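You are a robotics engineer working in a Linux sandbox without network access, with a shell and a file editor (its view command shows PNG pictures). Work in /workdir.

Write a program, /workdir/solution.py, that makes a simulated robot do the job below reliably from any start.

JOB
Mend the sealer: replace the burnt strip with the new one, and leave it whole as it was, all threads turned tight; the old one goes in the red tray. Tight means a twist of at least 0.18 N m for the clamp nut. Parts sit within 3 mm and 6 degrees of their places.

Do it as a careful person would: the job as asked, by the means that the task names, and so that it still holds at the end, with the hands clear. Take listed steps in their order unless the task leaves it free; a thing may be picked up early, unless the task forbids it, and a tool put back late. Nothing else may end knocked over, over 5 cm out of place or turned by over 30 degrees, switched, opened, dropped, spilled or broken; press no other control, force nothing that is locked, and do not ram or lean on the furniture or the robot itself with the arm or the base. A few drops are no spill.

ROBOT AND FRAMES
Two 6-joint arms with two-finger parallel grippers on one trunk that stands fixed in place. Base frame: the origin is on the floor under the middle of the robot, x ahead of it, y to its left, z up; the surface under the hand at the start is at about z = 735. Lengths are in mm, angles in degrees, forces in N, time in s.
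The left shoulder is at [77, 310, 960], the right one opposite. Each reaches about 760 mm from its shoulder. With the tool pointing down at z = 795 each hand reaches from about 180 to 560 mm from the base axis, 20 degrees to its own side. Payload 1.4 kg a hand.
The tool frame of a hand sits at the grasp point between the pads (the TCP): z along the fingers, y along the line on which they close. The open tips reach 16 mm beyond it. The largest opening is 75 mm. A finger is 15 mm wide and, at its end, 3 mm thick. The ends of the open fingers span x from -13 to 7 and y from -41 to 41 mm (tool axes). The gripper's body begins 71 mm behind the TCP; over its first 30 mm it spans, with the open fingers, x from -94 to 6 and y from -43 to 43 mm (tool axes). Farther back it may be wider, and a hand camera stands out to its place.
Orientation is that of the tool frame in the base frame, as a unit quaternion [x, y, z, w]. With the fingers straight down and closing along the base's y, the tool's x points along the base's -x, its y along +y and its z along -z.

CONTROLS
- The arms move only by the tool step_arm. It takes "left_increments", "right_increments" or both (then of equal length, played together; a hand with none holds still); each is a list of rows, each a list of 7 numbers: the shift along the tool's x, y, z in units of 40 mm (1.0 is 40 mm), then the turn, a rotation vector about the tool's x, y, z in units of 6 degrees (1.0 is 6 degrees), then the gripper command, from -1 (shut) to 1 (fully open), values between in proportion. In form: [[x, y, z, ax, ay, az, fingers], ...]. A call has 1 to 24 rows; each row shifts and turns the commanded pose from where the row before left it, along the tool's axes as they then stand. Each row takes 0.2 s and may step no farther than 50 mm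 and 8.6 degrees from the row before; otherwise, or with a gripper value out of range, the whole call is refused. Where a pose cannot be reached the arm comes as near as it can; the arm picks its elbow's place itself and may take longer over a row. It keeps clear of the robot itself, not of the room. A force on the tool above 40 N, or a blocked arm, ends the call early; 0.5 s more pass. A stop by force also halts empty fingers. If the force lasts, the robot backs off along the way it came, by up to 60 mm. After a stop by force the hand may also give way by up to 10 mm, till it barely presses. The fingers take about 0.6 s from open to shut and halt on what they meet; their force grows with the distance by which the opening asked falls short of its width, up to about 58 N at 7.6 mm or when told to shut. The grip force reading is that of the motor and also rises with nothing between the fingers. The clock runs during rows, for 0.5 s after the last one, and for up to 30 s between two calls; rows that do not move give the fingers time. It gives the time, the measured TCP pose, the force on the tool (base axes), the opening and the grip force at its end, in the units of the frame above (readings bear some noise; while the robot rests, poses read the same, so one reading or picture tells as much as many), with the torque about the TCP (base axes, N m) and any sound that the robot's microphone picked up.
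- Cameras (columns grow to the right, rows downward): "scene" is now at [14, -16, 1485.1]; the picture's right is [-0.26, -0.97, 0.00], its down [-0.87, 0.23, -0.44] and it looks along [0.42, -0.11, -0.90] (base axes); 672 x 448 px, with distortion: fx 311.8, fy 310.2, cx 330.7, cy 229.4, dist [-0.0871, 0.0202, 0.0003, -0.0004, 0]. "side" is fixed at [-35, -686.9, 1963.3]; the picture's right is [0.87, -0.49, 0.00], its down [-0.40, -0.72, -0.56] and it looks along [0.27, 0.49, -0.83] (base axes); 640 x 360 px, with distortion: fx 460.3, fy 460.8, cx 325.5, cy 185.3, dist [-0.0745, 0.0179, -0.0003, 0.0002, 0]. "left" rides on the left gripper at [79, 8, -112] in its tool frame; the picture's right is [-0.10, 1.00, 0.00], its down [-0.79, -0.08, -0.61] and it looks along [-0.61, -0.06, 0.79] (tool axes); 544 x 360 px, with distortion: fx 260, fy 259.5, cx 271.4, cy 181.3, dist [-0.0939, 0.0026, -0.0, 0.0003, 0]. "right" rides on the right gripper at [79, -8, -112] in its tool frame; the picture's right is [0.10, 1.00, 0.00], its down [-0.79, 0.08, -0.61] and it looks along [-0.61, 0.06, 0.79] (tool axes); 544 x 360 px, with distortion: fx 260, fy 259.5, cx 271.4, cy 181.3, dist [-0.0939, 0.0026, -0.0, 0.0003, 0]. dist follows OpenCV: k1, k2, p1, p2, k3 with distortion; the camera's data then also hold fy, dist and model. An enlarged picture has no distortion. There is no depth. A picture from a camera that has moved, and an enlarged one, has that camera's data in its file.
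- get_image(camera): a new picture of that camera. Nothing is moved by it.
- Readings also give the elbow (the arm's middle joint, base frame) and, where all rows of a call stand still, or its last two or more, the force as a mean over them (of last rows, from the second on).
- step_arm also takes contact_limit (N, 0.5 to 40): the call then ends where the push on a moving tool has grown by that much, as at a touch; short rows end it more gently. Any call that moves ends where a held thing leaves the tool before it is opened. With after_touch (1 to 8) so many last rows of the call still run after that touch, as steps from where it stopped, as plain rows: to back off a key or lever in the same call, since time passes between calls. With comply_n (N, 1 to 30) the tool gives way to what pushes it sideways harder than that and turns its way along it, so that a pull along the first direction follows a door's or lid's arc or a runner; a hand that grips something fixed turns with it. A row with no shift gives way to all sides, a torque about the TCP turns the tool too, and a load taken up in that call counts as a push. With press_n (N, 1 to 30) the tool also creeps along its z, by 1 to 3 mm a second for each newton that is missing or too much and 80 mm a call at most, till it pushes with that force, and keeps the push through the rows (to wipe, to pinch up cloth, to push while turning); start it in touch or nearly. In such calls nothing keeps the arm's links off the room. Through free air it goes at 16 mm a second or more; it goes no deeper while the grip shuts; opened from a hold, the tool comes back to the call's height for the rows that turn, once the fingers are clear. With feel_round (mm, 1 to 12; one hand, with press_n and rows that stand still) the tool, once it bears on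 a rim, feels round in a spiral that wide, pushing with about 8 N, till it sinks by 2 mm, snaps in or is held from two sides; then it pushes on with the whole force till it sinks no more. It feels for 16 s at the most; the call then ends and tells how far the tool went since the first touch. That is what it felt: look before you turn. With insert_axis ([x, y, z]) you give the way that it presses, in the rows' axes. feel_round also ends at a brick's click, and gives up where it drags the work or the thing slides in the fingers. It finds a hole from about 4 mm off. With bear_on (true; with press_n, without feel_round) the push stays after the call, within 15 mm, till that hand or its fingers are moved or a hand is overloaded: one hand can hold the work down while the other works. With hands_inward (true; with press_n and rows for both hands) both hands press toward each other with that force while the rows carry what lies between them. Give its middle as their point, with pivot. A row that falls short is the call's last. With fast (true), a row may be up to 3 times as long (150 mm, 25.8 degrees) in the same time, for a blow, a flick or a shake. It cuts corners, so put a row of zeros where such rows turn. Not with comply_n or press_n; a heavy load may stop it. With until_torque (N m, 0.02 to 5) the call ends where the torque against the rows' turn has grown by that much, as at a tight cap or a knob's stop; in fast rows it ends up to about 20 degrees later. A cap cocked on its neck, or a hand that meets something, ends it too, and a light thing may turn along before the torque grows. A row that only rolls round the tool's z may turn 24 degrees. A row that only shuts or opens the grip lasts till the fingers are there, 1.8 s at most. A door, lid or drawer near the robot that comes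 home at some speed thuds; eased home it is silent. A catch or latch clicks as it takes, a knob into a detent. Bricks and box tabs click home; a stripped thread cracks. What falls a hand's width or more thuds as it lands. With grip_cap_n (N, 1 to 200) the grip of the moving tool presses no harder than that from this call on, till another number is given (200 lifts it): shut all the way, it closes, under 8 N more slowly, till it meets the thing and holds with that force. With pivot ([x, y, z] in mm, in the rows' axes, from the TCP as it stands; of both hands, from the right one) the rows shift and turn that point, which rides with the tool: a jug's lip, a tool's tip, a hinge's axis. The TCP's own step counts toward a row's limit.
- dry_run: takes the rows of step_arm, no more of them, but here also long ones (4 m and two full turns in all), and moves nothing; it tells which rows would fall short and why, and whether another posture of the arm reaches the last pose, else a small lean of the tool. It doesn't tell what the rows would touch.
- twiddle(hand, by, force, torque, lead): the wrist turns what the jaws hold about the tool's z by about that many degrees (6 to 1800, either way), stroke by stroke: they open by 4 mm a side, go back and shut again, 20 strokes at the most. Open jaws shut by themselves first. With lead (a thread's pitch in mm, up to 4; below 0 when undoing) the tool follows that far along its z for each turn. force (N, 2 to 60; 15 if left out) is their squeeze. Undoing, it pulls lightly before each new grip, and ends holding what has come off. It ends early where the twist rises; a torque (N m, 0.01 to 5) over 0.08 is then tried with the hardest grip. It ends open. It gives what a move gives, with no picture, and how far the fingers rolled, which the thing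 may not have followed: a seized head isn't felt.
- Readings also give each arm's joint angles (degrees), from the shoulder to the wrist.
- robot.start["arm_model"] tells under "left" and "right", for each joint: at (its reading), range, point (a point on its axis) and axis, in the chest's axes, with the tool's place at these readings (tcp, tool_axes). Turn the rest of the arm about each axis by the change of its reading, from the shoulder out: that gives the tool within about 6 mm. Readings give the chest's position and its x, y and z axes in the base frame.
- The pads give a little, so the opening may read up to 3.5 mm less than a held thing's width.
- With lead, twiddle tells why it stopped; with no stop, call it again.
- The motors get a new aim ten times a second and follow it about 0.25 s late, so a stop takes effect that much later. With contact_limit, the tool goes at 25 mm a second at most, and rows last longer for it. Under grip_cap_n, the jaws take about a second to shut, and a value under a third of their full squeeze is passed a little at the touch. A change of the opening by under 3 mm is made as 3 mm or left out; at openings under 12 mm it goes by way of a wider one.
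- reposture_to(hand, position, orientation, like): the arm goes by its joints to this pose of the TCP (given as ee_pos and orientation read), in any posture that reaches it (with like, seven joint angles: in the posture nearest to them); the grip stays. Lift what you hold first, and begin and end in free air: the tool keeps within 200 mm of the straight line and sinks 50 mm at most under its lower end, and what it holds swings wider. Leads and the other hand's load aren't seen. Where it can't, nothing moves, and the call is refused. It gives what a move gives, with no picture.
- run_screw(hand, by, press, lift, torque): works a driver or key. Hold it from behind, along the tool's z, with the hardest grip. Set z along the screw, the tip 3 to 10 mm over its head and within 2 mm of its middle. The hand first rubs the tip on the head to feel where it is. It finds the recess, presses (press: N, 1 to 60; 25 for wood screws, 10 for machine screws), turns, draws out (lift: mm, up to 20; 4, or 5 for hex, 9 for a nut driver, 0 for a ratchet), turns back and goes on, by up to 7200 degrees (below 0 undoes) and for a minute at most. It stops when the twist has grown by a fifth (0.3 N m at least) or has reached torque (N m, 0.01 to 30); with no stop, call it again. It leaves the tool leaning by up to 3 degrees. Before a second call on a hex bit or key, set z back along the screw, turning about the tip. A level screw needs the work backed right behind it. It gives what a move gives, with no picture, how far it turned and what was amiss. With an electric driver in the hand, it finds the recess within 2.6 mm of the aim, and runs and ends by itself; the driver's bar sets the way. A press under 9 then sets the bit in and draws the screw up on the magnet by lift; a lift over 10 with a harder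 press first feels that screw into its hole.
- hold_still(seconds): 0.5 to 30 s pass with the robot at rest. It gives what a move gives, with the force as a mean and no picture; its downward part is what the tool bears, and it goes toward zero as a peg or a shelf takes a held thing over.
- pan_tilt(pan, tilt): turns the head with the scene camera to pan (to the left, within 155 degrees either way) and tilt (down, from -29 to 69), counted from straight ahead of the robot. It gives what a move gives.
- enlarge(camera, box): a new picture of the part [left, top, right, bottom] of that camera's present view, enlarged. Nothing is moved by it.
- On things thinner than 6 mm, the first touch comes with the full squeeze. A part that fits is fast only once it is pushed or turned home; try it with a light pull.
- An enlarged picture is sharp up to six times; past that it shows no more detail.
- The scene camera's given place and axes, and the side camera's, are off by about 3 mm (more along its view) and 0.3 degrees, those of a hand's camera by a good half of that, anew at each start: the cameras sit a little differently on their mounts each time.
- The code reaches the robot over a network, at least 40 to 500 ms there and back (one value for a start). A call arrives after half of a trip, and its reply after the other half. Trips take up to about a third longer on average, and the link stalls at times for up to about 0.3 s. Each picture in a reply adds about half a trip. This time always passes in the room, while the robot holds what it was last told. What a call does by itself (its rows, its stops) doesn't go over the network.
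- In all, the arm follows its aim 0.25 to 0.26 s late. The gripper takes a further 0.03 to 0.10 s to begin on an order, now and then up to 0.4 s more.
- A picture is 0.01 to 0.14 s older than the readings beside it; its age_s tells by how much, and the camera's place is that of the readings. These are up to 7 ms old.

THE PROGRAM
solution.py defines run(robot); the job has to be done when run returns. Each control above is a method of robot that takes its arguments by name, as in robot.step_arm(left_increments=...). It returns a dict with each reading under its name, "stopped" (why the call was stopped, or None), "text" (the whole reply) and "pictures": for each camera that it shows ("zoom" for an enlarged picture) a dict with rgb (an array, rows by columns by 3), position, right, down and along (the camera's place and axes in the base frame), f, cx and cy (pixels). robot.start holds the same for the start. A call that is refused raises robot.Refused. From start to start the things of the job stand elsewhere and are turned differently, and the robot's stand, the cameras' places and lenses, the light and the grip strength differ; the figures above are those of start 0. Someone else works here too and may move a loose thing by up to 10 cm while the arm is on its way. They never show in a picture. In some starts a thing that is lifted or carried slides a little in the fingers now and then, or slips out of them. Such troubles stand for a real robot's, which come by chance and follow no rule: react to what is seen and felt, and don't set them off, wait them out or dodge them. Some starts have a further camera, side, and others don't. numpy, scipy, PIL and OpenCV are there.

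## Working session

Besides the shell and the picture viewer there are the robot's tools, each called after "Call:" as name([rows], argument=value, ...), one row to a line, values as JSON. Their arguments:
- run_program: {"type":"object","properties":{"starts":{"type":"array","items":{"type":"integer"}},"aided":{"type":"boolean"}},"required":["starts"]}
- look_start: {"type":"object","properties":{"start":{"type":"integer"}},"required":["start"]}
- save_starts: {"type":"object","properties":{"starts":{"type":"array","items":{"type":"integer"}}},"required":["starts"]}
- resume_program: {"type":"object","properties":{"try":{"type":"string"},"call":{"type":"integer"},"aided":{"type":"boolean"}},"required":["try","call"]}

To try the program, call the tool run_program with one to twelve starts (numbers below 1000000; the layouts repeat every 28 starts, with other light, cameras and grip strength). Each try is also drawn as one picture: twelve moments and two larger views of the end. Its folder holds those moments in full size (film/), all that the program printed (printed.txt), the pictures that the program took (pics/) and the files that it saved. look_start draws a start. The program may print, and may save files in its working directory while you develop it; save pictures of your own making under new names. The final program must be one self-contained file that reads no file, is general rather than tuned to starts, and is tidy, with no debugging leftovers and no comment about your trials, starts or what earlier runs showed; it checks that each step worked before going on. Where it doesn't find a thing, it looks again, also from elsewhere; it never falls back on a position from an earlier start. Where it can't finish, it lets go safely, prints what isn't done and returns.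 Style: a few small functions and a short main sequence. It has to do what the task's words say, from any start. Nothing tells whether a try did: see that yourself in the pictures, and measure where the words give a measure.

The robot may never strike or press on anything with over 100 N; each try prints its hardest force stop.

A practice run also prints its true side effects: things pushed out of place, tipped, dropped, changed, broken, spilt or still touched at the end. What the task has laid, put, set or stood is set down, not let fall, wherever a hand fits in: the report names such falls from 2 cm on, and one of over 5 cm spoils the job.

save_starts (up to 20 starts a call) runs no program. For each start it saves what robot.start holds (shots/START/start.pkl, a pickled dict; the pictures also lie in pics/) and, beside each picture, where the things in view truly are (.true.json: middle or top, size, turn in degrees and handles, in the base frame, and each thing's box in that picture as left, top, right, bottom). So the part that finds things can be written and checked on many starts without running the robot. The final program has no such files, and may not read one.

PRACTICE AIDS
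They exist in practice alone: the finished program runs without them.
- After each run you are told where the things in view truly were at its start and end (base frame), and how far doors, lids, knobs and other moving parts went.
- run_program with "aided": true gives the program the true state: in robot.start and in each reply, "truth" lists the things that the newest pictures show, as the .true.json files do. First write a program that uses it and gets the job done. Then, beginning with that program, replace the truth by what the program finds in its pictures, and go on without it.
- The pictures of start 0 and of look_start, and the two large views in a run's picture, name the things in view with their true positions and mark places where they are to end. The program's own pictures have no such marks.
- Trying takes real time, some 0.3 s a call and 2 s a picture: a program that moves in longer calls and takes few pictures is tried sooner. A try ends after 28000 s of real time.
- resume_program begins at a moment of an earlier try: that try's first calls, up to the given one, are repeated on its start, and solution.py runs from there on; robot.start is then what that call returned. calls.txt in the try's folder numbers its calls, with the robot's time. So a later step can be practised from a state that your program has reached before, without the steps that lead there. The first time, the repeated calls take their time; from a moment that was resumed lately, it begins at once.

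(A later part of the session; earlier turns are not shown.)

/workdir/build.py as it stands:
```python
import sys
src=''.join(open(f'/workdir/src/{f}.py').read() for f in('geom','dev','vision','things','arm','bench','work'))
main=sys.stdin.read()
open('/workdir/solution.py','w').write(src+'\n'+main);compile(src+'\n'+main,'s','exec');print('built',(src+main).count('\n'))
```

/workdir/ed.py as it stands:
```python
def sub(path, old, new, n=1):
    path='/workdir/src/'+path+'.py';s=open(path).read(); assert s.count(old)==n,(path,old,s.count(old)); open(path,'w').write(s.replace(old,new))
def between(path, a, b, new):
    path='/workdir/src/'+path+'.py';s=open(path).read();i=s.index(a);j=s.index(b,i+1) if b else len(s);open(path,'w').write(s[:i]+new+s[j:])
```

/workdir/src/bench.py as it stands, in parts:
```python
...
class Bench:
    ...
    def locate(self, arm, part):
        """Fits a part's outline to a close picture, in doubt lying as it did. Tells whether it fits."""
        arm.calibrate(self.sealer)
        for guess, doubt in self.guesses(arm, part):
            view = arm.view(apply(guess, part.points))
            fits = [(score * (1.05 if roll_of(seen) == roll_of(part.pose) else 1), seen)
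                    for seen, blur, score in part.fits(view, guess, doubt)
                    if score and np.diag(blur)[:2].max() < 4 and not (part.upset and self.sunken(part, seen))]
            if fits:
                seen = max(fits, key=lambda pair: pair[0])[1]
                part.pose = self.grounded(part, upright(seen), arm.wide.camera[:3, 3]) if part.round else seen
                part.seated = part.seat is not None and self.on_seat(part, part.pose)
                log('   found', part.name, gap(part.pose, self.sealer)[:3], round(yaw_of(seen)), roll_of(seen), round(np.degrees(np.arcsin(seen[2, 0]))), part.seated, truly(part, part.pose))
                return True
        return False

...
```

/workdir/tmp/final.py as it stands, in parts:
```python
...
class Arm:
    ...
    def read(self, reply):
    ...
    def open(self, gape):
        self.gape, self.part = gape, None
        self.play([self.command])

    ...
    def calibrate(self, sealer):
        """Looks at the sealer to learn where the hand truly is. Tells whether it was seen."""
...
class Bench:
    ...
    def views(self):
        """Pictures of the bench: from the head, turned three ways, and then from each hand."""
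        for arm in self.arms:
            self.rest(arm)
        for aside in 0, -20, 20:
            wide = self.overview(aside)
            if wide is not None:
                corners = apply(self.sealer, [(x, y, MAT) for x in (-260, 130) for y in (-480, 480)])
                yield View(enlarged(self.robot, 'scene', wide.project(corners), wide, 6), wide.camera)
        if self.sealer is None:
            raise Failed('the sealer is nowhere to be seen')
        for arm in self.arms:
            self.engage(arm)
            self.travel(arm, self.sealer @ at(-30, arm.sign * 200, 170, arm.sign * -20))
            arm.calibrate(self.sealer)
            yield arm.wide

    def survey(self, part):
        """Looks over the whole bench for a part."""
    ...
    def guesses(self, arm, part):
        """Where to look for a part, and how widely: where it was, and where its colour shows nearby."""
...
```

View /workdir/tmp/a.png

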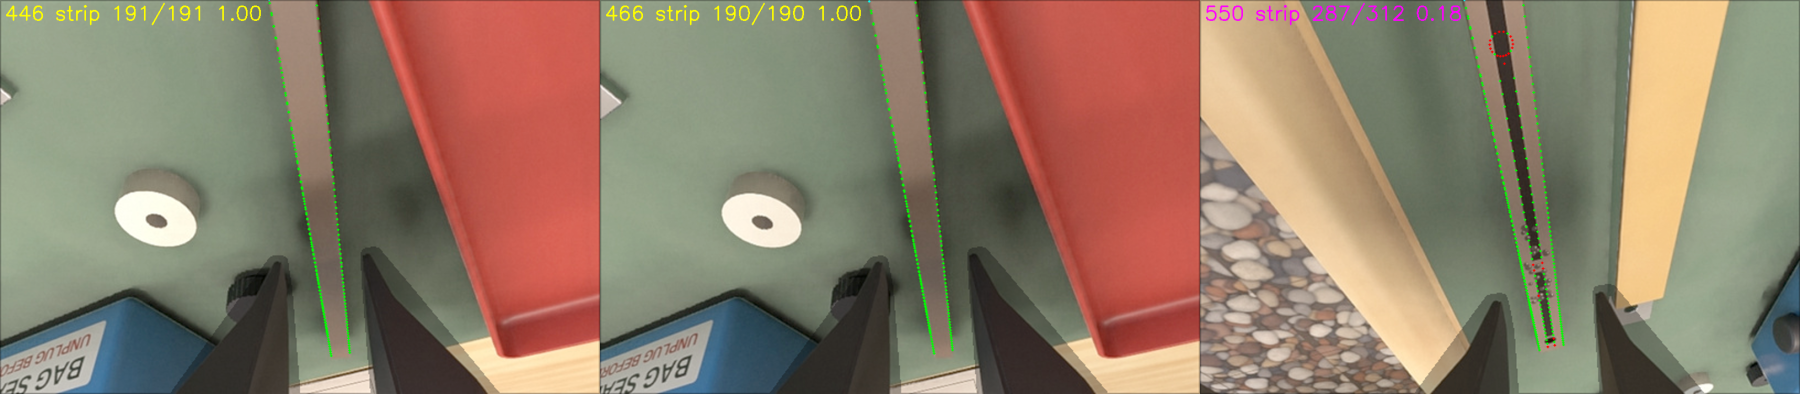

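```bash
cd /workdir && cat > tmp/e.py <<'EOF'
exec(open('/workdir/ed.py').read())
sub('bench','''        arm.calibrate(self.sealer)
        for guess, doubt in self.guesses(arm, part):
''','''        arm.calibrate(self.sealer)
        sharp = 4 if part.grip is part.grips[0] else 10  # other grips may not show the part's end
        for guess, doubt in self.guesses(arm, part):
''')
sub('bench','np.diag(blur)[:2].max() < 4 and','np.diag(blur)[:2].max() < sharp and')
EOF
python3 tmp/e.py; python3 final.py tmp/final.py; python3 build.py < main_full.txt; rm -rf src_045; cp -r src src_045; cat summ.sh; python3 -c "
print([(n,n%28) for n in (1012,1042,1071,1093,1122,1150,1184,1207,1235,1262,1301,1340)])"
```

```text
unused arg overview points
dev left: ['MAT_TINT = np.array([-.12, -.22])  # log(red / green) and log(blue / green) of the green mat', '        """Looks at the sealer to learn where the hand truly is. Tells whether it was seen."""']
lines 1333 longest 118
built 1424
for d in runs/$1_start*; do s=${d##*start}; echo "== $s  wiggles $(grep -c wiggle $d/log.txt) twist $(grep twist $d/log.txt | tr -d '[' | tr ']' ' ' | awk '{printf "%s ",$6}') BAD $(grep BAD $d/log.txt | awk '{printf "%s:%s ", substr($1,2), substr($4,1,4)}' | cut -c1-120)"; grep -E 'MISHAP|FAILED|CRASH|SOUND|INSERTED.* [1-9]$' $d/log.txt | cut -c1-130;  grep STOP $d/log.txt | grep -v 'torque grew' | cut -c1-130; done
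[(1012, 4), (1042, 6), (1071, 7), (1093, 1), (1122, 2), (1150, 2), (1184, 8), (1207, 3), (1235, 3), (1262, 2), (1301, 13), (1340, 24)]
```

Call:
run_program(starts=[1012,1042,1071,1093,1122,1184,1207,1301,1340,1411,1502,1613])

```text
start 1012: the program ran to its end; ended at 1514 s after 886 calls; force stops 0; side effects: none; picture: runs/046_start1012/film.png
truly, at the start (base frame, mm): new strip middle [310.0, -420.0, 759.0], turned -90.0 degrees; strip cover middle [445.0, -150.0, 811.0], turned -90.0 degrees; clamp collar middle [445.0, -30.0, 813.0], turned -90.0 degrees; clamp collar middle [445.0, -270.0, 813.0], turned -90.0 degrees; clamp nut middle [445.0, -30.0, 826.0], turned -90.0 degrees; clamp nut middle [445.0, -270.0, 826.0], turned -90.0 degrees; red tray top [415.0, 180.0, 750.0], turned -90.0 degrees; bag sealer middle [462.0, -150.0, 810.0], turned -90.0 degrees; green work board middle [395.0, -150.0, 744.0], turned -90.0 degrees; scrap tray middle [415.0, 180.0, 759.0], turned -90.0 degrees; sealer leaflet middle [670.0, -150.0, 868.0], turned -90.0 degrees
truly, at the end (base frame, mm): new strip middle [445.0, -151.0, 809.0], turned -90.0 degrees; strip cover middle [445.0, -151.0, 811.0], turned -90.0 degrees; clamp collar middle [446.0, -31.0, 813.0], turned -88.0 degrees; clamp collar middle [444.0, -270.0, 813.0], turned -90.0 degrees; clamp nut middle [445.0, -30.0, 826.0], turned 41.0 degrees; clamp nut middle [445.0, -270.0, 826.0], turned -31.0 degrees; burnt strip middle [419.0, 180.0, 755.0], turned 0.0 degrees; red tray top [415.0, 180.0, 750.0], turned -90.0 degrees; scrap tray middle [415.0, 180.0, 759.0], turned -90.0 degrees; green work board middle [395.0, -150.0, 744.0], turned -90.0 degrees; bag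 sealer middle [462.0, -150.0, 810.0], turned -90.0 degrees

start 1042: the program ran to its end; ended at 1571 s after 861 calls; force stops 0; side effects: none; picture: runs/046_start1042/film.png
truly, at the start (base frame, mm): new strip middle [360.0, -370.0, 759.0], turned -90.0 degrees; strip cover middle [495.0, -100.0, 811.0], turned -90.0 degrees; clamp collar middle [495.0, 20.0, 813.0], turned -90.0 degrees; clamp collar middle [495.0, -220.0, 813.0], turned -90.0 degrees; clamp nut middle [495.0, 20.0, 826.0], turned -90.0 degrees; clamp nut middle [495.0, -220.0, 826.0], turned -90.0 degrees; red tray top [465.0, 230.0, 750.0], turned -90.0 degrees; scrap tray middle [465.0, 230.0, 759.0], turned -90.0 degrees; green work board middle [445.0, -100.0, 744.0], turned -90.0 degrees; bag sealer middle [512.0, -100.0, 810.0], turned -90.0 degrees
truly, at the end (base frame, mm): new strip middle [495.0, -99.0, 809.0], turned -90.0 degrees; strip cover middle [494.0, -101.0, 811.0], turned -90.0 degrees; clamp collar middle [494.0, 20.0, 813.0], turned -92.0 degrees; clamp collar middle [495.0, -220.0, 813.0], turned -90.0 degrees; clamp nut middle [494.0, 20.0, 826.0], turned -133.0 degrees; clamp nut middle [495.0, -220.0, 826.0], turned -30.0 degrees; burnt strip middle [466.0, 231.0, 755.0], turned 0.0 degrees; red tray top [465.0, 230.0, 750.0], turned -90.0 degrees; scrap tray middle [465.0, 230.0, 759.0], turned -90.0 degrees

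start 1071: the program ran to its end; ended at 1211 s after 887 calls; force stops 0; side effects: none; picture: runs/046_start1071/film.png
truly, at the start (base frame, mm): new strip middle [260.0, -420.0, 759.0], turned -90.0 degrees; strip cover middle [395.0, -150.0, 811.0], turned -90.0 degrees; clamp collar middle [395.0, -30.0, 813.0], turned -90.0 degrees; clamp collar middle [395.0, -270.0, 813.0], turned -90.0 degrees; clamp nut middle [395.0, -30.0, 826.0], turned -90.0 degrees; clamp nut middle [395.0, -270.0, 826.0], turned -90.0 degrees; red tray top [365.0, 180.0, 750.0], turned -90.0 degrees; bag sealer middle [412.0, -150.0, 810.0], turned -90.0 degrees; green work board middle [345.0, -150.0, 744.0], turned -90.0 degrees; scrap tray middle [365.0, 180.0, 759.0], turned -90.0 degrees; sealer leaflet middle [620.0, -150.0, 868.0], turned -90.0 degrees
truly, at the end (base frame, mm): new strip middle [395.0, -150.0, 809.0], turned -90.0 degrees; strip cover middle [395.0, -151.0, 811.0], turned -90.0 degrees; clamp collar middle [394.0, -30.0, 813.0], turned -90.0 degrees; clamp collar middle [394.0, -270.0, 813.0], turned -90.0 degrees; clamp nut middle [395.0, -30.0, 826.0], turned -149.0 degrees; clamp nut middle [394.0, -270.0, 826.0], turned -31.0 degrees; burnt strip middle [364.0, 181.0, 755.0], turned 0.0 degrees; red tray top [365.0, 180.0, 750.0], turned -90.0 degrees; scrap tray middle [365.0, 180.0, 759.0], turned -90.0 degrees; bag sealer middle [412.0, -150.0, 810.0], turned -90.0 degrees; green work board middle [345.0, -150.0, 744.0], turned -90.0 degrees

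start 1093: the program ran to its end; ended at 1323 s after 735 calls; force stops 0; side effects: none; picture: runs/046_start1093/film.png
truly, at the start (base frame, mm): new strip middle [260.0, -220.0, 759.0], turned -90.0 degrees; strip cover middle [395.0, 50.0, 811.0], turned -90.0 degrees; clamp collar middle [395.0, 170.0, 813.0], turned -90.0 degrees; clamp collar middle [395.0, -70.0, 813.0], turned -90.0 degrees; clamp nut middle [395.0, 170.0, 826.0], turned -90.0 degrees; clamp nut middle [395.0, -70.0, 826.0], turned -90.0 degrees; red tray top [365.0, 380.0, 750.0], turned -90.0 degrees; scrap tray middle [365.0, 380.0, 759.0], turned -90.0 degrees; bag sealer middle [412.0, 50.0, 810.0], turned -90.0 degrees; green work board middle [345.0, 50.0, 744.0], turned -90.0 degrees
truly, at the end (base frame, mm): new strip middle [395.0, 50.0, 809.0], turned -90.0 degrees; strip cover middle [395.0, 50.0, 811.0], turned -90.0 degrees; clamp collar middle [394.0, 170.0, 813.0], turned -92.0 degrees; clamp collar middle [395.0, -69.0, 813.0], turned -93.0 degrees; clamp nut middle [394.0, 170.0, 826.0], turned 180.0 degrees; clamp nut middle [395.0, -70.0, 826.0], turned -163.0 degrees; burnt strip middle [366.0, 382.0, 755.0], turned 1.0 degrees; red tray top [365.0, 380.0, 750.0], turned -90.0 degrees; scrap tray middle [365.0, 380.0, 759.0], turned -90.0 degrees

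start 1122: the program ran to its end; ended at 1261 s after 771 calls; force stops 0; side effects: none; picture: runs/046_start1122/film.png
truly, at the start (base frame, mm): new strip middle [360.0, -320.0, 759.0], turned -90.0 degrees; strip cover middle [495.0, -50.0, 811.0], turned -90.0 degrees; clamp collar middle [495.0, 70.0, 813.0], turned -90.0 degrees; clamp collar middle [495.0, -170.0, 813.0], turned -90.0 degrees; clamp nut middle [495.0, 70.0, 826.0], turned -90.0 degrees; clamp nut middle [495.0, -170.0, 826.0], turned -90.0 degrees; red tray top [465.0, 280.0, 750.0], turned -90.0 degrees; scrap tray middle [465.0, 280.0, 759.0], turned -90.0 degrees
truly, at the end (base frame, mm): new strip middle [495.0, -50.0, 809.0], turned -90.0 degrees; strip cover middle [495.0, -49.0, 811.0], turned -90.0 degrees; clamp collar middle [495.0, 71.0, 813.0], turned -91.0 degrees; clamp collar middle [495.0, -170.0, 813.0], turned -88.0 degrees; clamp nut middle [495.0, 70.0, 826.0], turned -121.0 degrees; clamp nut middle [495.0, -170.0, 826.0], turned -30.0 degrees; burnt strip middle [464.0, 280.0, 755.0], turned 0.0 degrees; red tray top [465.0, 280.0, 750.0], turned -90.0 degrees; scrap tray middle [465.0, 280.0, 759.0], turned -90.0 degrees

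start 1184: the program ran to its end; ended at 1285 s after 785 calls; force stops 0; side effects: none; picture: runs/046_start1184/film.png
truly, at the start (base frame, mm): new strip middle [360.0, -270.0, 759.0], turned -90.0 degrees; strip cover middle [495.0, 0.0, 811.0], turned -90.0 degrees; clamp collar middle [495.0, 120.0, 813.0], turned -90.0 degrees; clamp collar middle [495.0, -120.0, 813.0], turned -90.0 degrees; clamp nut middle [495.0, 120.0, 826.0], turned -90.0 degrees; clamp nut middle [495.0, -120.0, 826.0], turned -90.0 degrees; red tray top [465.0, 330.0, 750.0], turned -90.0 degrees; scrap tray middle [465.0, 330.0, 759.0], turned -90.0 degrees; green work board middle [445.0, 0.0, 744.0], turned -90.0 degrees; bag sealer middle [512.0, 0.0, 810.0], turned -90.0 degrees
truly, at the end (base frame, mm): new strip middle [494.0, -1.0, 809.0], turned -90.0 degrees; strip cover middle [494.0, 0.0, 811.0], turned -90.0 degrees; clamp collar middle [496.0, 120.0, 813.0], turned -90.0 degrees; clamp collar middle [494.0, -120.0, 813.0], turned -90.0 degrees; clamp nut middle [495.0, 120.0, 826.0], turned 178.0 degrees; clamp nut middle [495.0, -120.0, 826.0], turned -30.0 degrees; burnt strip middle [464.0, 330.0, 755.0], turned 0.0 degrees; red tray top [465.0, 330.0, 750.0], turned -90.0 degrees; scrap tray middle [465.0, 330.0, 759.0], turned -90.0 degrees

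start 1207: the program ran to its end; ended at 1151 s after 781 calls; force stops 0; side effects: none; picture: runs/046_start1207/film.png
truly, at the start (base frame, mm): new strip middle [310.0, -270.0, 759.0], turned -90.0 degrees; strip cover middle [445.0, 0.0, 811.0], turned -90.0 degrees; clamp collar middle [445.0, 120.0, 813.0], turned -90.0 degrees; clamp collar middle [445.0, -120.0, 813.0], turned -90.0 degrees; clamp nut middle [445.0, 120.0, 826.0], turned -90.0 degrees; clamp nut middle [445.0, -120.0, 826.0], turned -90.0 degrees; red tray top [415.0, 330.0, 750.0], turned -90.0 degrees; scrap tray middle [415.0, 330.0, 759.0], turned -90.0 degrees; bag sealer middle [462.0, 0.0, 810.0], turned -90.0 degrees; green work board middle [395.0, 0.0, 744.0], turned -90.0 degrees
truly, at the end (base frame, mm): new strip middle [445.0, 1.0, 809.0], turned -90.0 degrees; strip cover middle [445.0, 1.0, 811.0], turned -90.0 degrees; clamp collar middle [445.0, 121.0, 813.0], turned -97.0 degrees; clamp collar middle [445.0, -119.0, 813.0], turned -92.0 degrees; clamp nut middle [445.0, 120.0, 826.0], turned 1.0 degrees; clamp nut middle [445.0, -120.0, 826.0], turned -38.0 degrees; burnt strip middle [418.0, 331.0, 755.0], turned 1.0 degrees; red tray top [415.0, 330.0, 750.0], turned -90.0 degrees; scrap tray middle [415.0, 330.0, 759.0], turned -90.0 degrees

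start 1301: the program ran to its end; ended at 1293 s after 882 calls; force stops 0; side effects: none; picture: runs/046_start1301/film.png
truly, at the start (base frame, mm): new strip middle [360.0, -370.0, 759.0], turned -90.0 degrees; strip cover middle [495.0, -100.0, 811.0], turned -90.0 degrees; clamp collar middle [495.0, 20.0, 813.0], turned -90.0 degrees; clamp collar middle [495.0, -220.0, 813.0], turned -90.0 degrees; clamp nut middle [495.0, 20.0, 826.0], turned -90.0 degrees; clamp nut middle [495.0, -220.0, 826.0], turned -90.0 degrees; red tray top [465.0, 230.0, 750.0], turned -90.0 degrees; green work board middle [445.0, -100.0, 744.0], turned -90.0 degrees; bag sealer middle [512.0, -100.0, 810.0], turned -90.0 degrees; scrap tray middle [465.0, 230.0, 759.0], turned -90.0 degrees; sealer leaflet middle [720.0, -100.0, 868.0], turned -90.0 degrees
truly, at the end (base frame, mm): new strip middle [495.0, -100.0, 809.0], turned -90.0 degrees; strip cover middle [495.0, -100.0, 811.0], turned -90.0 degrees; clamp collar middle [495.0, 20.0, 813.0], turned -89.0 degrees; clamp collar middle [495.0, -220.0, 813.0], turned -90.0 degrees; clamp nut middle [495.0, 20.0, 826.0], turned -135.0 degrees; clamp nut middle [495.0, -220.0, 826.0], turned -32.0 degrees; burnt strip middle [462.0, 231.0, 755.0], turned 0.0 degrees; red tray top [465.0, 230.0, 750.0], turned -90.0 degrees; scrap tray middle [465.0, 230.0, 759.0], turned -90.0 degrees

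start 1340: the program ran to its end; ended at 1054 s after 756 calls; force stops 0; side effects: none; picture: runs/046_start1340/film.png
truly, at the start (base frame, mm): new strip middle [310.0, -320.0, 759.0], turned -90.0 degrees; strip cover middle [445.0, -50.0, 811.0], turned -90.0 degrees; clamp collar middle [445.0, 70.0, 813.0], turned -90.0 degrees; clamp collar middle [445.0, -170.0, 813.0], turned -90.0 degrees; clamp nut middle [445.0, 70.0, 826.0], turned -90.0 degrees; clamp nut middle [445.0, -170.0, 826.0], turned -90.0 degrees; red tray top [415.0, 280.0, 750.0], turned -90.0 degrees; scrap tray middle [415.0, 280.0, 759.0], turned -90.0 degrees; bag sealer middle [462.0, -50.0, 810.0], turned -90.0 degrees; green work board middle [395.0, -50.0, 744.0], turned -90.0 degrees; sealer leaflet middle [670.0, -50.0, 868.0], turned -90.0 degrees
truly, at the end (base frame, mm): new strip middle [445.0, -50.0, 809.0], turned -90.0 degrees; strip cover middle [444.0, -50.0, 811.0], turned -90.0 degrees; clamp collar middle [446.0, 70.0, 813.0], turned 70.0 degrees; clamp collar middle [445.0, -170.0, 813.0], turned -90.0 degrees; clamp nut middle [445.0, 70.0, 826.0], turned -55.0 degrees; clamp nut middle [445.0, -170.0, 826.0], turned -32.0 degrees; burnt strip middle [415.0, 281.0, 755.0], turned 0.0 degrees; red tray top [415.0, 280.0, 750.0], turned -90.0 degrees; scrap tray middle [415.0, 280.0, 759.0], turned -90.0 degrees

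start 1411: the program ran to its end; ended at 1589 s after 854 calls; force stops 0; side effects: none; picture: runs/046_start1411/film.png
truly, at the start (base frame, mm): new strip middle [310.0, -420.0, 759.0], turned -90.0 degrees; strip cover middle [445.0, -150.0, 811.0], turned -90.0 degrees; clamp collar middle [445.0, -30.0, 813.0], turned -90.0 degrees; clamp collar middle [445.0, -270.0, 813.0], turned -90.0 degrees; clamp nut middle [445.0, -30.0, 826.0], turned -90.0 degrees; clamp nut middle [445.0, -270.0, 826.0], turned -90.0 degrees; red tray top [415.0, 180.0, 750.0], turned -90.0 degrees; scrap tray middle [415.0, 180.0, 759.0], turned -90.0 degrees
truly, at the end (base frame, mm): new strip middle [445.0, -150.0, 809.0], turned -90.0 degrees; strip cover middle [444.0, -151.0, 811.0], turned -90.0 degrees; clamp collar middle [444.0, -30.0, 813.0], turned -91.0 degrees; clamp collar middle [444.0, -270.0, 813.0], turned -90.0 degrees; clamp nut middle [445.0, -30.0, 826.0], turned -120.0 degrees; clamp nut middle [444.0, -270.0, 826.0], turned -30.0 degrees; burnt strip middle [416.0, 180.0, 755.0], turned 0.0 degrees; red tray top [415.0, 180.0, 750.0], turned -90.0 degrees; scrap tray middle [415.0, 180.0, 759.0], turned -90.0 degrees; green work board middle [395.0, -150.0, 744.0], turned -90.0 degrees; bag sealer middle [462.0, -150.0, 810.0], turned -90.0 degrees

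start 1502: the program ran to its end; ended at 1208 s after 823 calls; force stops 1, the hardest at 42 N; side effects: none; picture: runs/046_start1502/film.png
truly, at the start (base frame, mm): new strip middle [260.0, -420.0, 759.0], turned -90.0 degrees; strip cover middle [395.0, -150.0, 811.0], turned -90.0 degrees; clamp collar middle [395.0, -30.0, 813.0], turned -90.0 degrees; clamp collar middle [395.0, -270.0, 813.0], turned -90.0 degrees; clamp nut middle [395.0, -30.0, 826.0], turned -90.0 degrees; clamp nut middle [395.0, -270.0, 826.0], turned -90.0 degrees; red tray top [365.0, 180.0, 750.0], turned -90.0 degrees; bag sealer middle [412.0, -150.0, 810.0], turned -90.0 degrees; scrap tray middle [365.0, 180.0, 759.0], turned -90.0 degrees; green work board middle [345.0, -150.0, 744.0], turned -90.0 degrees; sealer leaflet middle [620.0, -150.0, 868.0], turned -90.0 degrees
truly, at the end (base frame, mm): strip cover middle [395.0, -151.0, 811.0], turned -90.0 degrees; clamp collar middle [396.0, -30.0, 813.0], turned -90.0 degrees; clamp collar middle [394.0, -269.0, 813.0], turned -90.0 degrees; clamp nut middle [395.0, -30.0, 826.0], turned -82.0 degrees; clamp nut middle [395.0, -270.0, 826.0], turned -25.0 degrees; burnt strip middle [366.0, 180.0, 755.0], turned 0.0 degrees; red tray top [365.0, 180.0, 750.0], turned -90.0 degrees; scrap tray middle [365.0, 180.0, 759.0], turned -90.0 degrees; bag sealer middle [412.0, -150.0, 810.0], turned -90.0 degrees; green work board middle [345.0, -150.0, 744.0], turned -90.0 degrees

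start 1613: the program ran to its end; ended at 1072 s after 735 calls; force stops 0; side effects: none; picture: runs/046_start1613/film.png
truly, at the start (base frame, mm): new strip middle [310.0, -320.0, 759.0], turned -90.0 degrees; strip cover middle [445.0, -50.0, 811.0], turned -90.0 degrees; clamp collar middle [445.0, 70.0, 813.0], turned -90.0 degrees; clamp collar middle [445.0, -170.0, 813.0], turned -90.0 degrees; clamp nut middle [445.0, 70.0, 826.0], turned -90.0 degrees; clamp nut middle [445.0, -170.0, 826.0], turned -90.0 degrees; red tray top [415.0, 280.0, 750.0], turned -90.0 degrees; scrap tray middle [415.0, 280.0, 759.0], turned -90.0 degrees; bag sealer middle [462.0, -50.0, 810.0], turned -90.0 degrees; green work board middle [395.0, -50.0, 744.0], turned -90.0 degrees; sealer leaflet middle [670.0, -50.0, 868.0], turned -90.0 degrees
truly, at the end (base frame, mm): new strip middle [445.0, -50.0, 809.0], turned -90.0 degrees; strip cover middle [446.0, -50.0, 811.0], turned -90.0 degrees; clamp collar middle [444.0, 70.0, 813.0], turned -55.0 degrees; clamp collar middle [445.0, -169.0, 813.0], turned -90.0 degrees; clamp nut middle [445.0, 70.0, 826.0], turned -53.0 degrees; clamp nut middle [445.0, -170.0, 826.0], turned -30.0 degrees; burnt strip middle [415.0, 280.0, 755.0], turned 0.0 degrees; red tray top [415.0, 280.0, 750.0], turned -90.0 degrees; scrap tray middle [415.0, 280.0, 759.0], turned -90.0 degrees
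```

```bash
cd /workdir; bash summ.sh 046 | sed 's/ BAD.*//'; cat runs/046_*/printed.txt | head
```

```text
== 1012  wiggles 1 twist 0.41 0.5 
== 1042  wiggles 0 twist 0.41 0.33 
[356 704] MISHAP the burnt strip was not where it had been
== 1071  wiggles 3 twist 0.36 0.37 
[295 478] MISHAP the cover slipped out of the fingers
[634 804] INSERTED left nut 1
[295 478] STOP stopped in row 8 (right hand): the held thing left the tool; the commanded pose is now the measured one ['clock: 47
== 1093  wiggles 1 twist 0.39 0.42 
== 1122  wiggles 0 twist 0.42 0.33 
== 1184  wiggles 5 twist 0.51 0.42 
== 1207  wiggles 2 twist 0.35 0.43 
[480 694] INSERTED right collar 1
== 1301  wiggles 3 twist 0.36 0.36 
[535 766] INSERTED right collar 1
== 1340  wiggles 0 twist 0.39 0.39 
== 1411  wiggles 2 twist 0.42 0.4 
== 1502  wiggles 0 twist 0.37 0.39 
[397 632] MISHAP the cover was not where it had been
[444 682] STOP stopped in row 3 (right hand): the force on the tool passed its limit at 42 N (the readings are from after the stop
== 1613  wiggles 0 twist 0.47 0.32 
[432 627] MISHAP the left collar has been moved
```

View /workdir/runs/046_start1502/film.png

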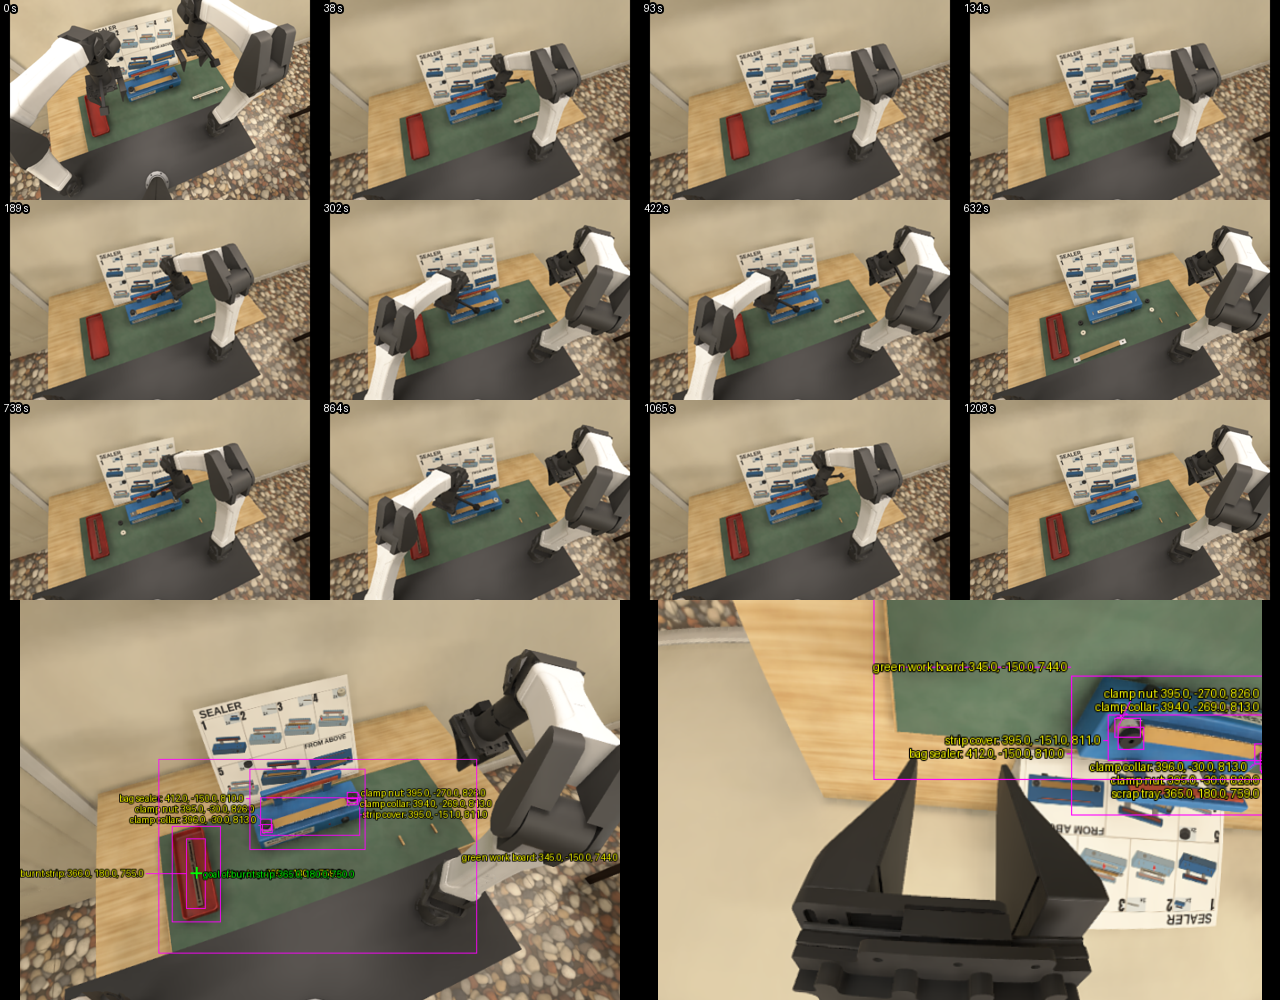

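```bash
cd /workdir && sed -n '/^\[42[5-9]/,/^\[455/p' runs/046_start1502/log.txt | grep -v "FIT" | sed 's/  */ /g' | cut -c1-330 | head -40; echo; grep -E "^\[(29[0-9]|30[0-9]|31[0-9]) " runs/046_start1071/log.txt | grep -vE "FIT|settle|look|search" | sed 's/  */ /g' | cut -c1-150
```

```text
[294 475] squeeze 24.7
[295 478] STOP stopped in row 8 (right hand): the held thing left the tool; the commanded pose is now the measured one ['clock: 478.2', "right joints 
[295 478] pull [ 3.46 0.01 46.12] [0.2 0.2 0. ] 0.2
[295 478] MISHAP the cover slipped out of the fingers
[302 486] surveyed cover [-2. -0. 0. 0. 0. 92.] 
[302 486] MOVE cover mat right [-2. -0.] 92 0 [-120.13 59.73] 90 True -70.0 [0. 0.]
[305 490] found cover [ 0.45 2.65 -0.99] 90 0 0 True 
[309 495] squeeze 24.7
[310 497] pull [-1.22 -0.94 43.26] [ 0.3 0.4 -4.3] 24.7
[311 497] hold [-0.65 -2.04 0.89 -0.26 0.12 0.23] 
[311 497] CHECKPOINT picked call 311
[314 500] hold [-0.22 -1.96 0.46 -0.45 -0.26 0.15] 
[316 503] down [ 0.61 -0.21 -0.79 -0.17 0.09 0.01] [-0.5 -1.4 6.9]
```

```bash
cd /workdir && grep -E "^\[(4[345][0-9]) " runs/046_start1502/log.txt | grep -v "FIT" | sed 's/  */ /g' | cut -c1-200 | head -40; grep STOP runs/046_start1502/log.txt | grep 42 | cut -c1-900; sed -n '440,446p' runs/046_start1502/calls.txt | cut -c1-200
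```

```text
[430 669] settle 5 [-4.2 -1.96 13.45 -0.54 1.11 -1.1 ]
[431 669] look [-0.36 -0.71 -0.13 -0.09 0.1 -0.05] tip [-113.2 -34.03 -22.85] sd [0.2 1.12 0.19]
[432 669] found cover [-120.56 59.32 -58.82] 92 0 0 False 
[438 676] settle 5 [-8.73 11.44 4.06 3.14 2.25 0.06]
[439 676] look [ 0.76 -1.01 0.36 -0.18 0.01 -0.15] tip [-108.29 -23.08 -42.73] sd [0.18 1.07 0.16]
[440 676] found cover [-120.64 60.65 -58.79] 92 0 0 False 
[444 682] STOP stopped in row 3 (right hand): the force on the tool passed its limit at 42 N (the readings are from after the stop); the commanded pose is now the measured one ['clock: 681.8', "right 
[446 684] settle 5 [-2.21 -1.6 1.59 -0.43 0.45 0.08]
[447 686] squeeze 24.8
[448 688] pull [-1.67 -0.61 43. ] [ 0. -1.2 -2.3] 24.8
[449 688] hold [-2.98 -0.51 2.4 0.5 0.21 -0.2 ] 
[449 688] CHECKPOINT picked call 449
[451 691] look [-0.96 1.52 -0.28 0.37 -0.19 -0.09] tip [ -3.3 -65.28 43.38] sd [0.24 0.46 0.28]
[452 691] hold [-3.65 -0.56 3.06 0.56 0.56 -0.11] 
[454 693] settle 2 [ 0.39 0.03 -0.12 -0.27 -0.08 0.17]
[455 693] look [ 0.13 0.27 -0.46 0.08 -0.03 0.06] tip [ -0.84 -66.08 40.63] sd [0.2 0.4 0.23]
[456 693] hold [-3.64 -0.6 2.98 0.62 0.64 -0.11] 
[444 682] STOP stopped in row 3 (right hand): the force on the tool passed its limit at 42 N (the readings are from after the stop); the commanded pose is now the measured one ['clock: 681.8', "right joints allow a turn about the tool's z of: [200.0, -50.0]", 'stops so far: 1, the hardest at 42 N', 'stopped in row 3 (right hand): the force on the tool passed its limit at 42 N (the readings are from after the stop); the commanded pose is now the measured one']
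[687 993] STOP stopped in row 21 (left hand): the torque grew by the amount asked; the commanded pose is now the measured one ['clock: 993.3', "left joints allow a turn about the tool's z of: [70.0, -170.0]", 'stops so far: 1, the hardest at 42 N', 'stopped in row 21 (left hand): the torque grew by the amount asked; the commanded pose is now the measured one']
[815 1199] STOP stopped in row 15 (right hand): the torque grew by the amount asked; the commanded pose is now the measured one ['clock: 1199.3', "right joints allow a turn about the tool's z of: [110.0, -130.0]", 'stops so far: 1, the hardest at 42 N', 'stopped in row 15 (right hand): the torque grew by the amount asked; the commanded pose is now the measured one']
440 676.5 s enlarge
441 677.9 s step_arm
442 679.1 s step_arm
443 680.4 s step_arm
444 681.8 s step_arm
445 683.1 s step_arm
446 683.9 s step_arm
```

```bash
cd /workdir && ls && wc -l src/*.py && cat final.py
```

```text
ba.py
build.py
dlog.sh
drops.txt
ed.py
errs.py
exp.py
final.py
keep_020.py
keep_021.py
keep_021b.py
kin.py
ld.py
lib0.py
lib1.py
lib2.py
main_full.txt
mkdrops.sh
mont.py
old
pics
runs
shots
solution.py
src
src_020
src_021
src_023
src_026
src_045
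start0
summ.sh
t1.py
t10.py
t11.py
t12.py
t13.py
t14.py
t15.py
t16.py
t17.py
t18.py
t19.py
t2.py
t20.py
t21.py
t22.py
t23.py
t24.py
t25.py
t26.py
t27.py
t28.py
t29.py
t3.py
t30.py
t31.py
t4.py
t5.py
t6.py
t7.py
t8.py
t9.py
tmp
v.py
vis.py
  245 src/arm.py
  254 src/bench.py
   58 src/dev.py
   97 src/geom.py
    6 src/head.py
  138 src/oldvis.py
  146 src/things.py
  238 src/vision.py
  381 src/work.py
 1563 total
import re,sys,ast
src=''.join(open(f'/workdir/src/{f}.py').read()+'\n' for f in('head','geom','vision','things','arm','bench','work'))
dev=re.compile(r'^\s*(else: )?(log|log_view|log_dots|log_try|log_fit|save)\(|# dev$')
out='\n'.join(l for l in src.split('\n') if not dev.search(l))
out=re.sub(r'\n{4,}','\n\n\n',out).strip()+'\n'
tree=ast.parse(out)
names={n.id for n in ast.walk(tree) if isinstance(n,ast.Name) and isinstance(n.ctx,ast.Load)}|{n.attr for n in ast.walk(tree) if isinstance(n,ast.Attribute) and isinstance(n.ctx,ast.Load)}
for n in ast.walk(tree):
    if isinstance(n,(ast.FunctionDef,ast.ClassDef)) and n.name not in names and n.name not in('run','__init__'): print('unused def',n.name)
    if isinstance(n,ast.FunctionDef):
        loads={m.id for m in ast.walk(n) if isinstance(m,ast.Name) and isinstance(m.ctx,ast.Load)}
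        for m in ast.walk(n):
            if isinstance(m,ast.Name) and isinstance(m.ctx,ast.Store) and m.id not in loads and m.id!='_': print('unused var',n.name,m.id)
            if isinstance(m,ast.arg) and m.arg not in loads and m.arg!='self': print('unused arg',n.name,m.arg)
for n in tree.body:
    if isinstance(n,ast.Assign):
        for m in ast.walk(n):
            if isinstance(m,ast.Name) and isinstance(m.ctx,ast.Store) and m.id not in names: print('unused const',m.id)
print("dev left:",[l for l in out.split("\n") if re.search(r"(?<!np\.)\b(log|truly|save|Proxy|pickle|truth)\b",l)])
open(sys.argv[1] if len(sys.argv)>1 else '/workdir/solution.py','w').write(out);print('lines',out.count('\n'),'longest',max(map(len,out.split('\n'))))
```

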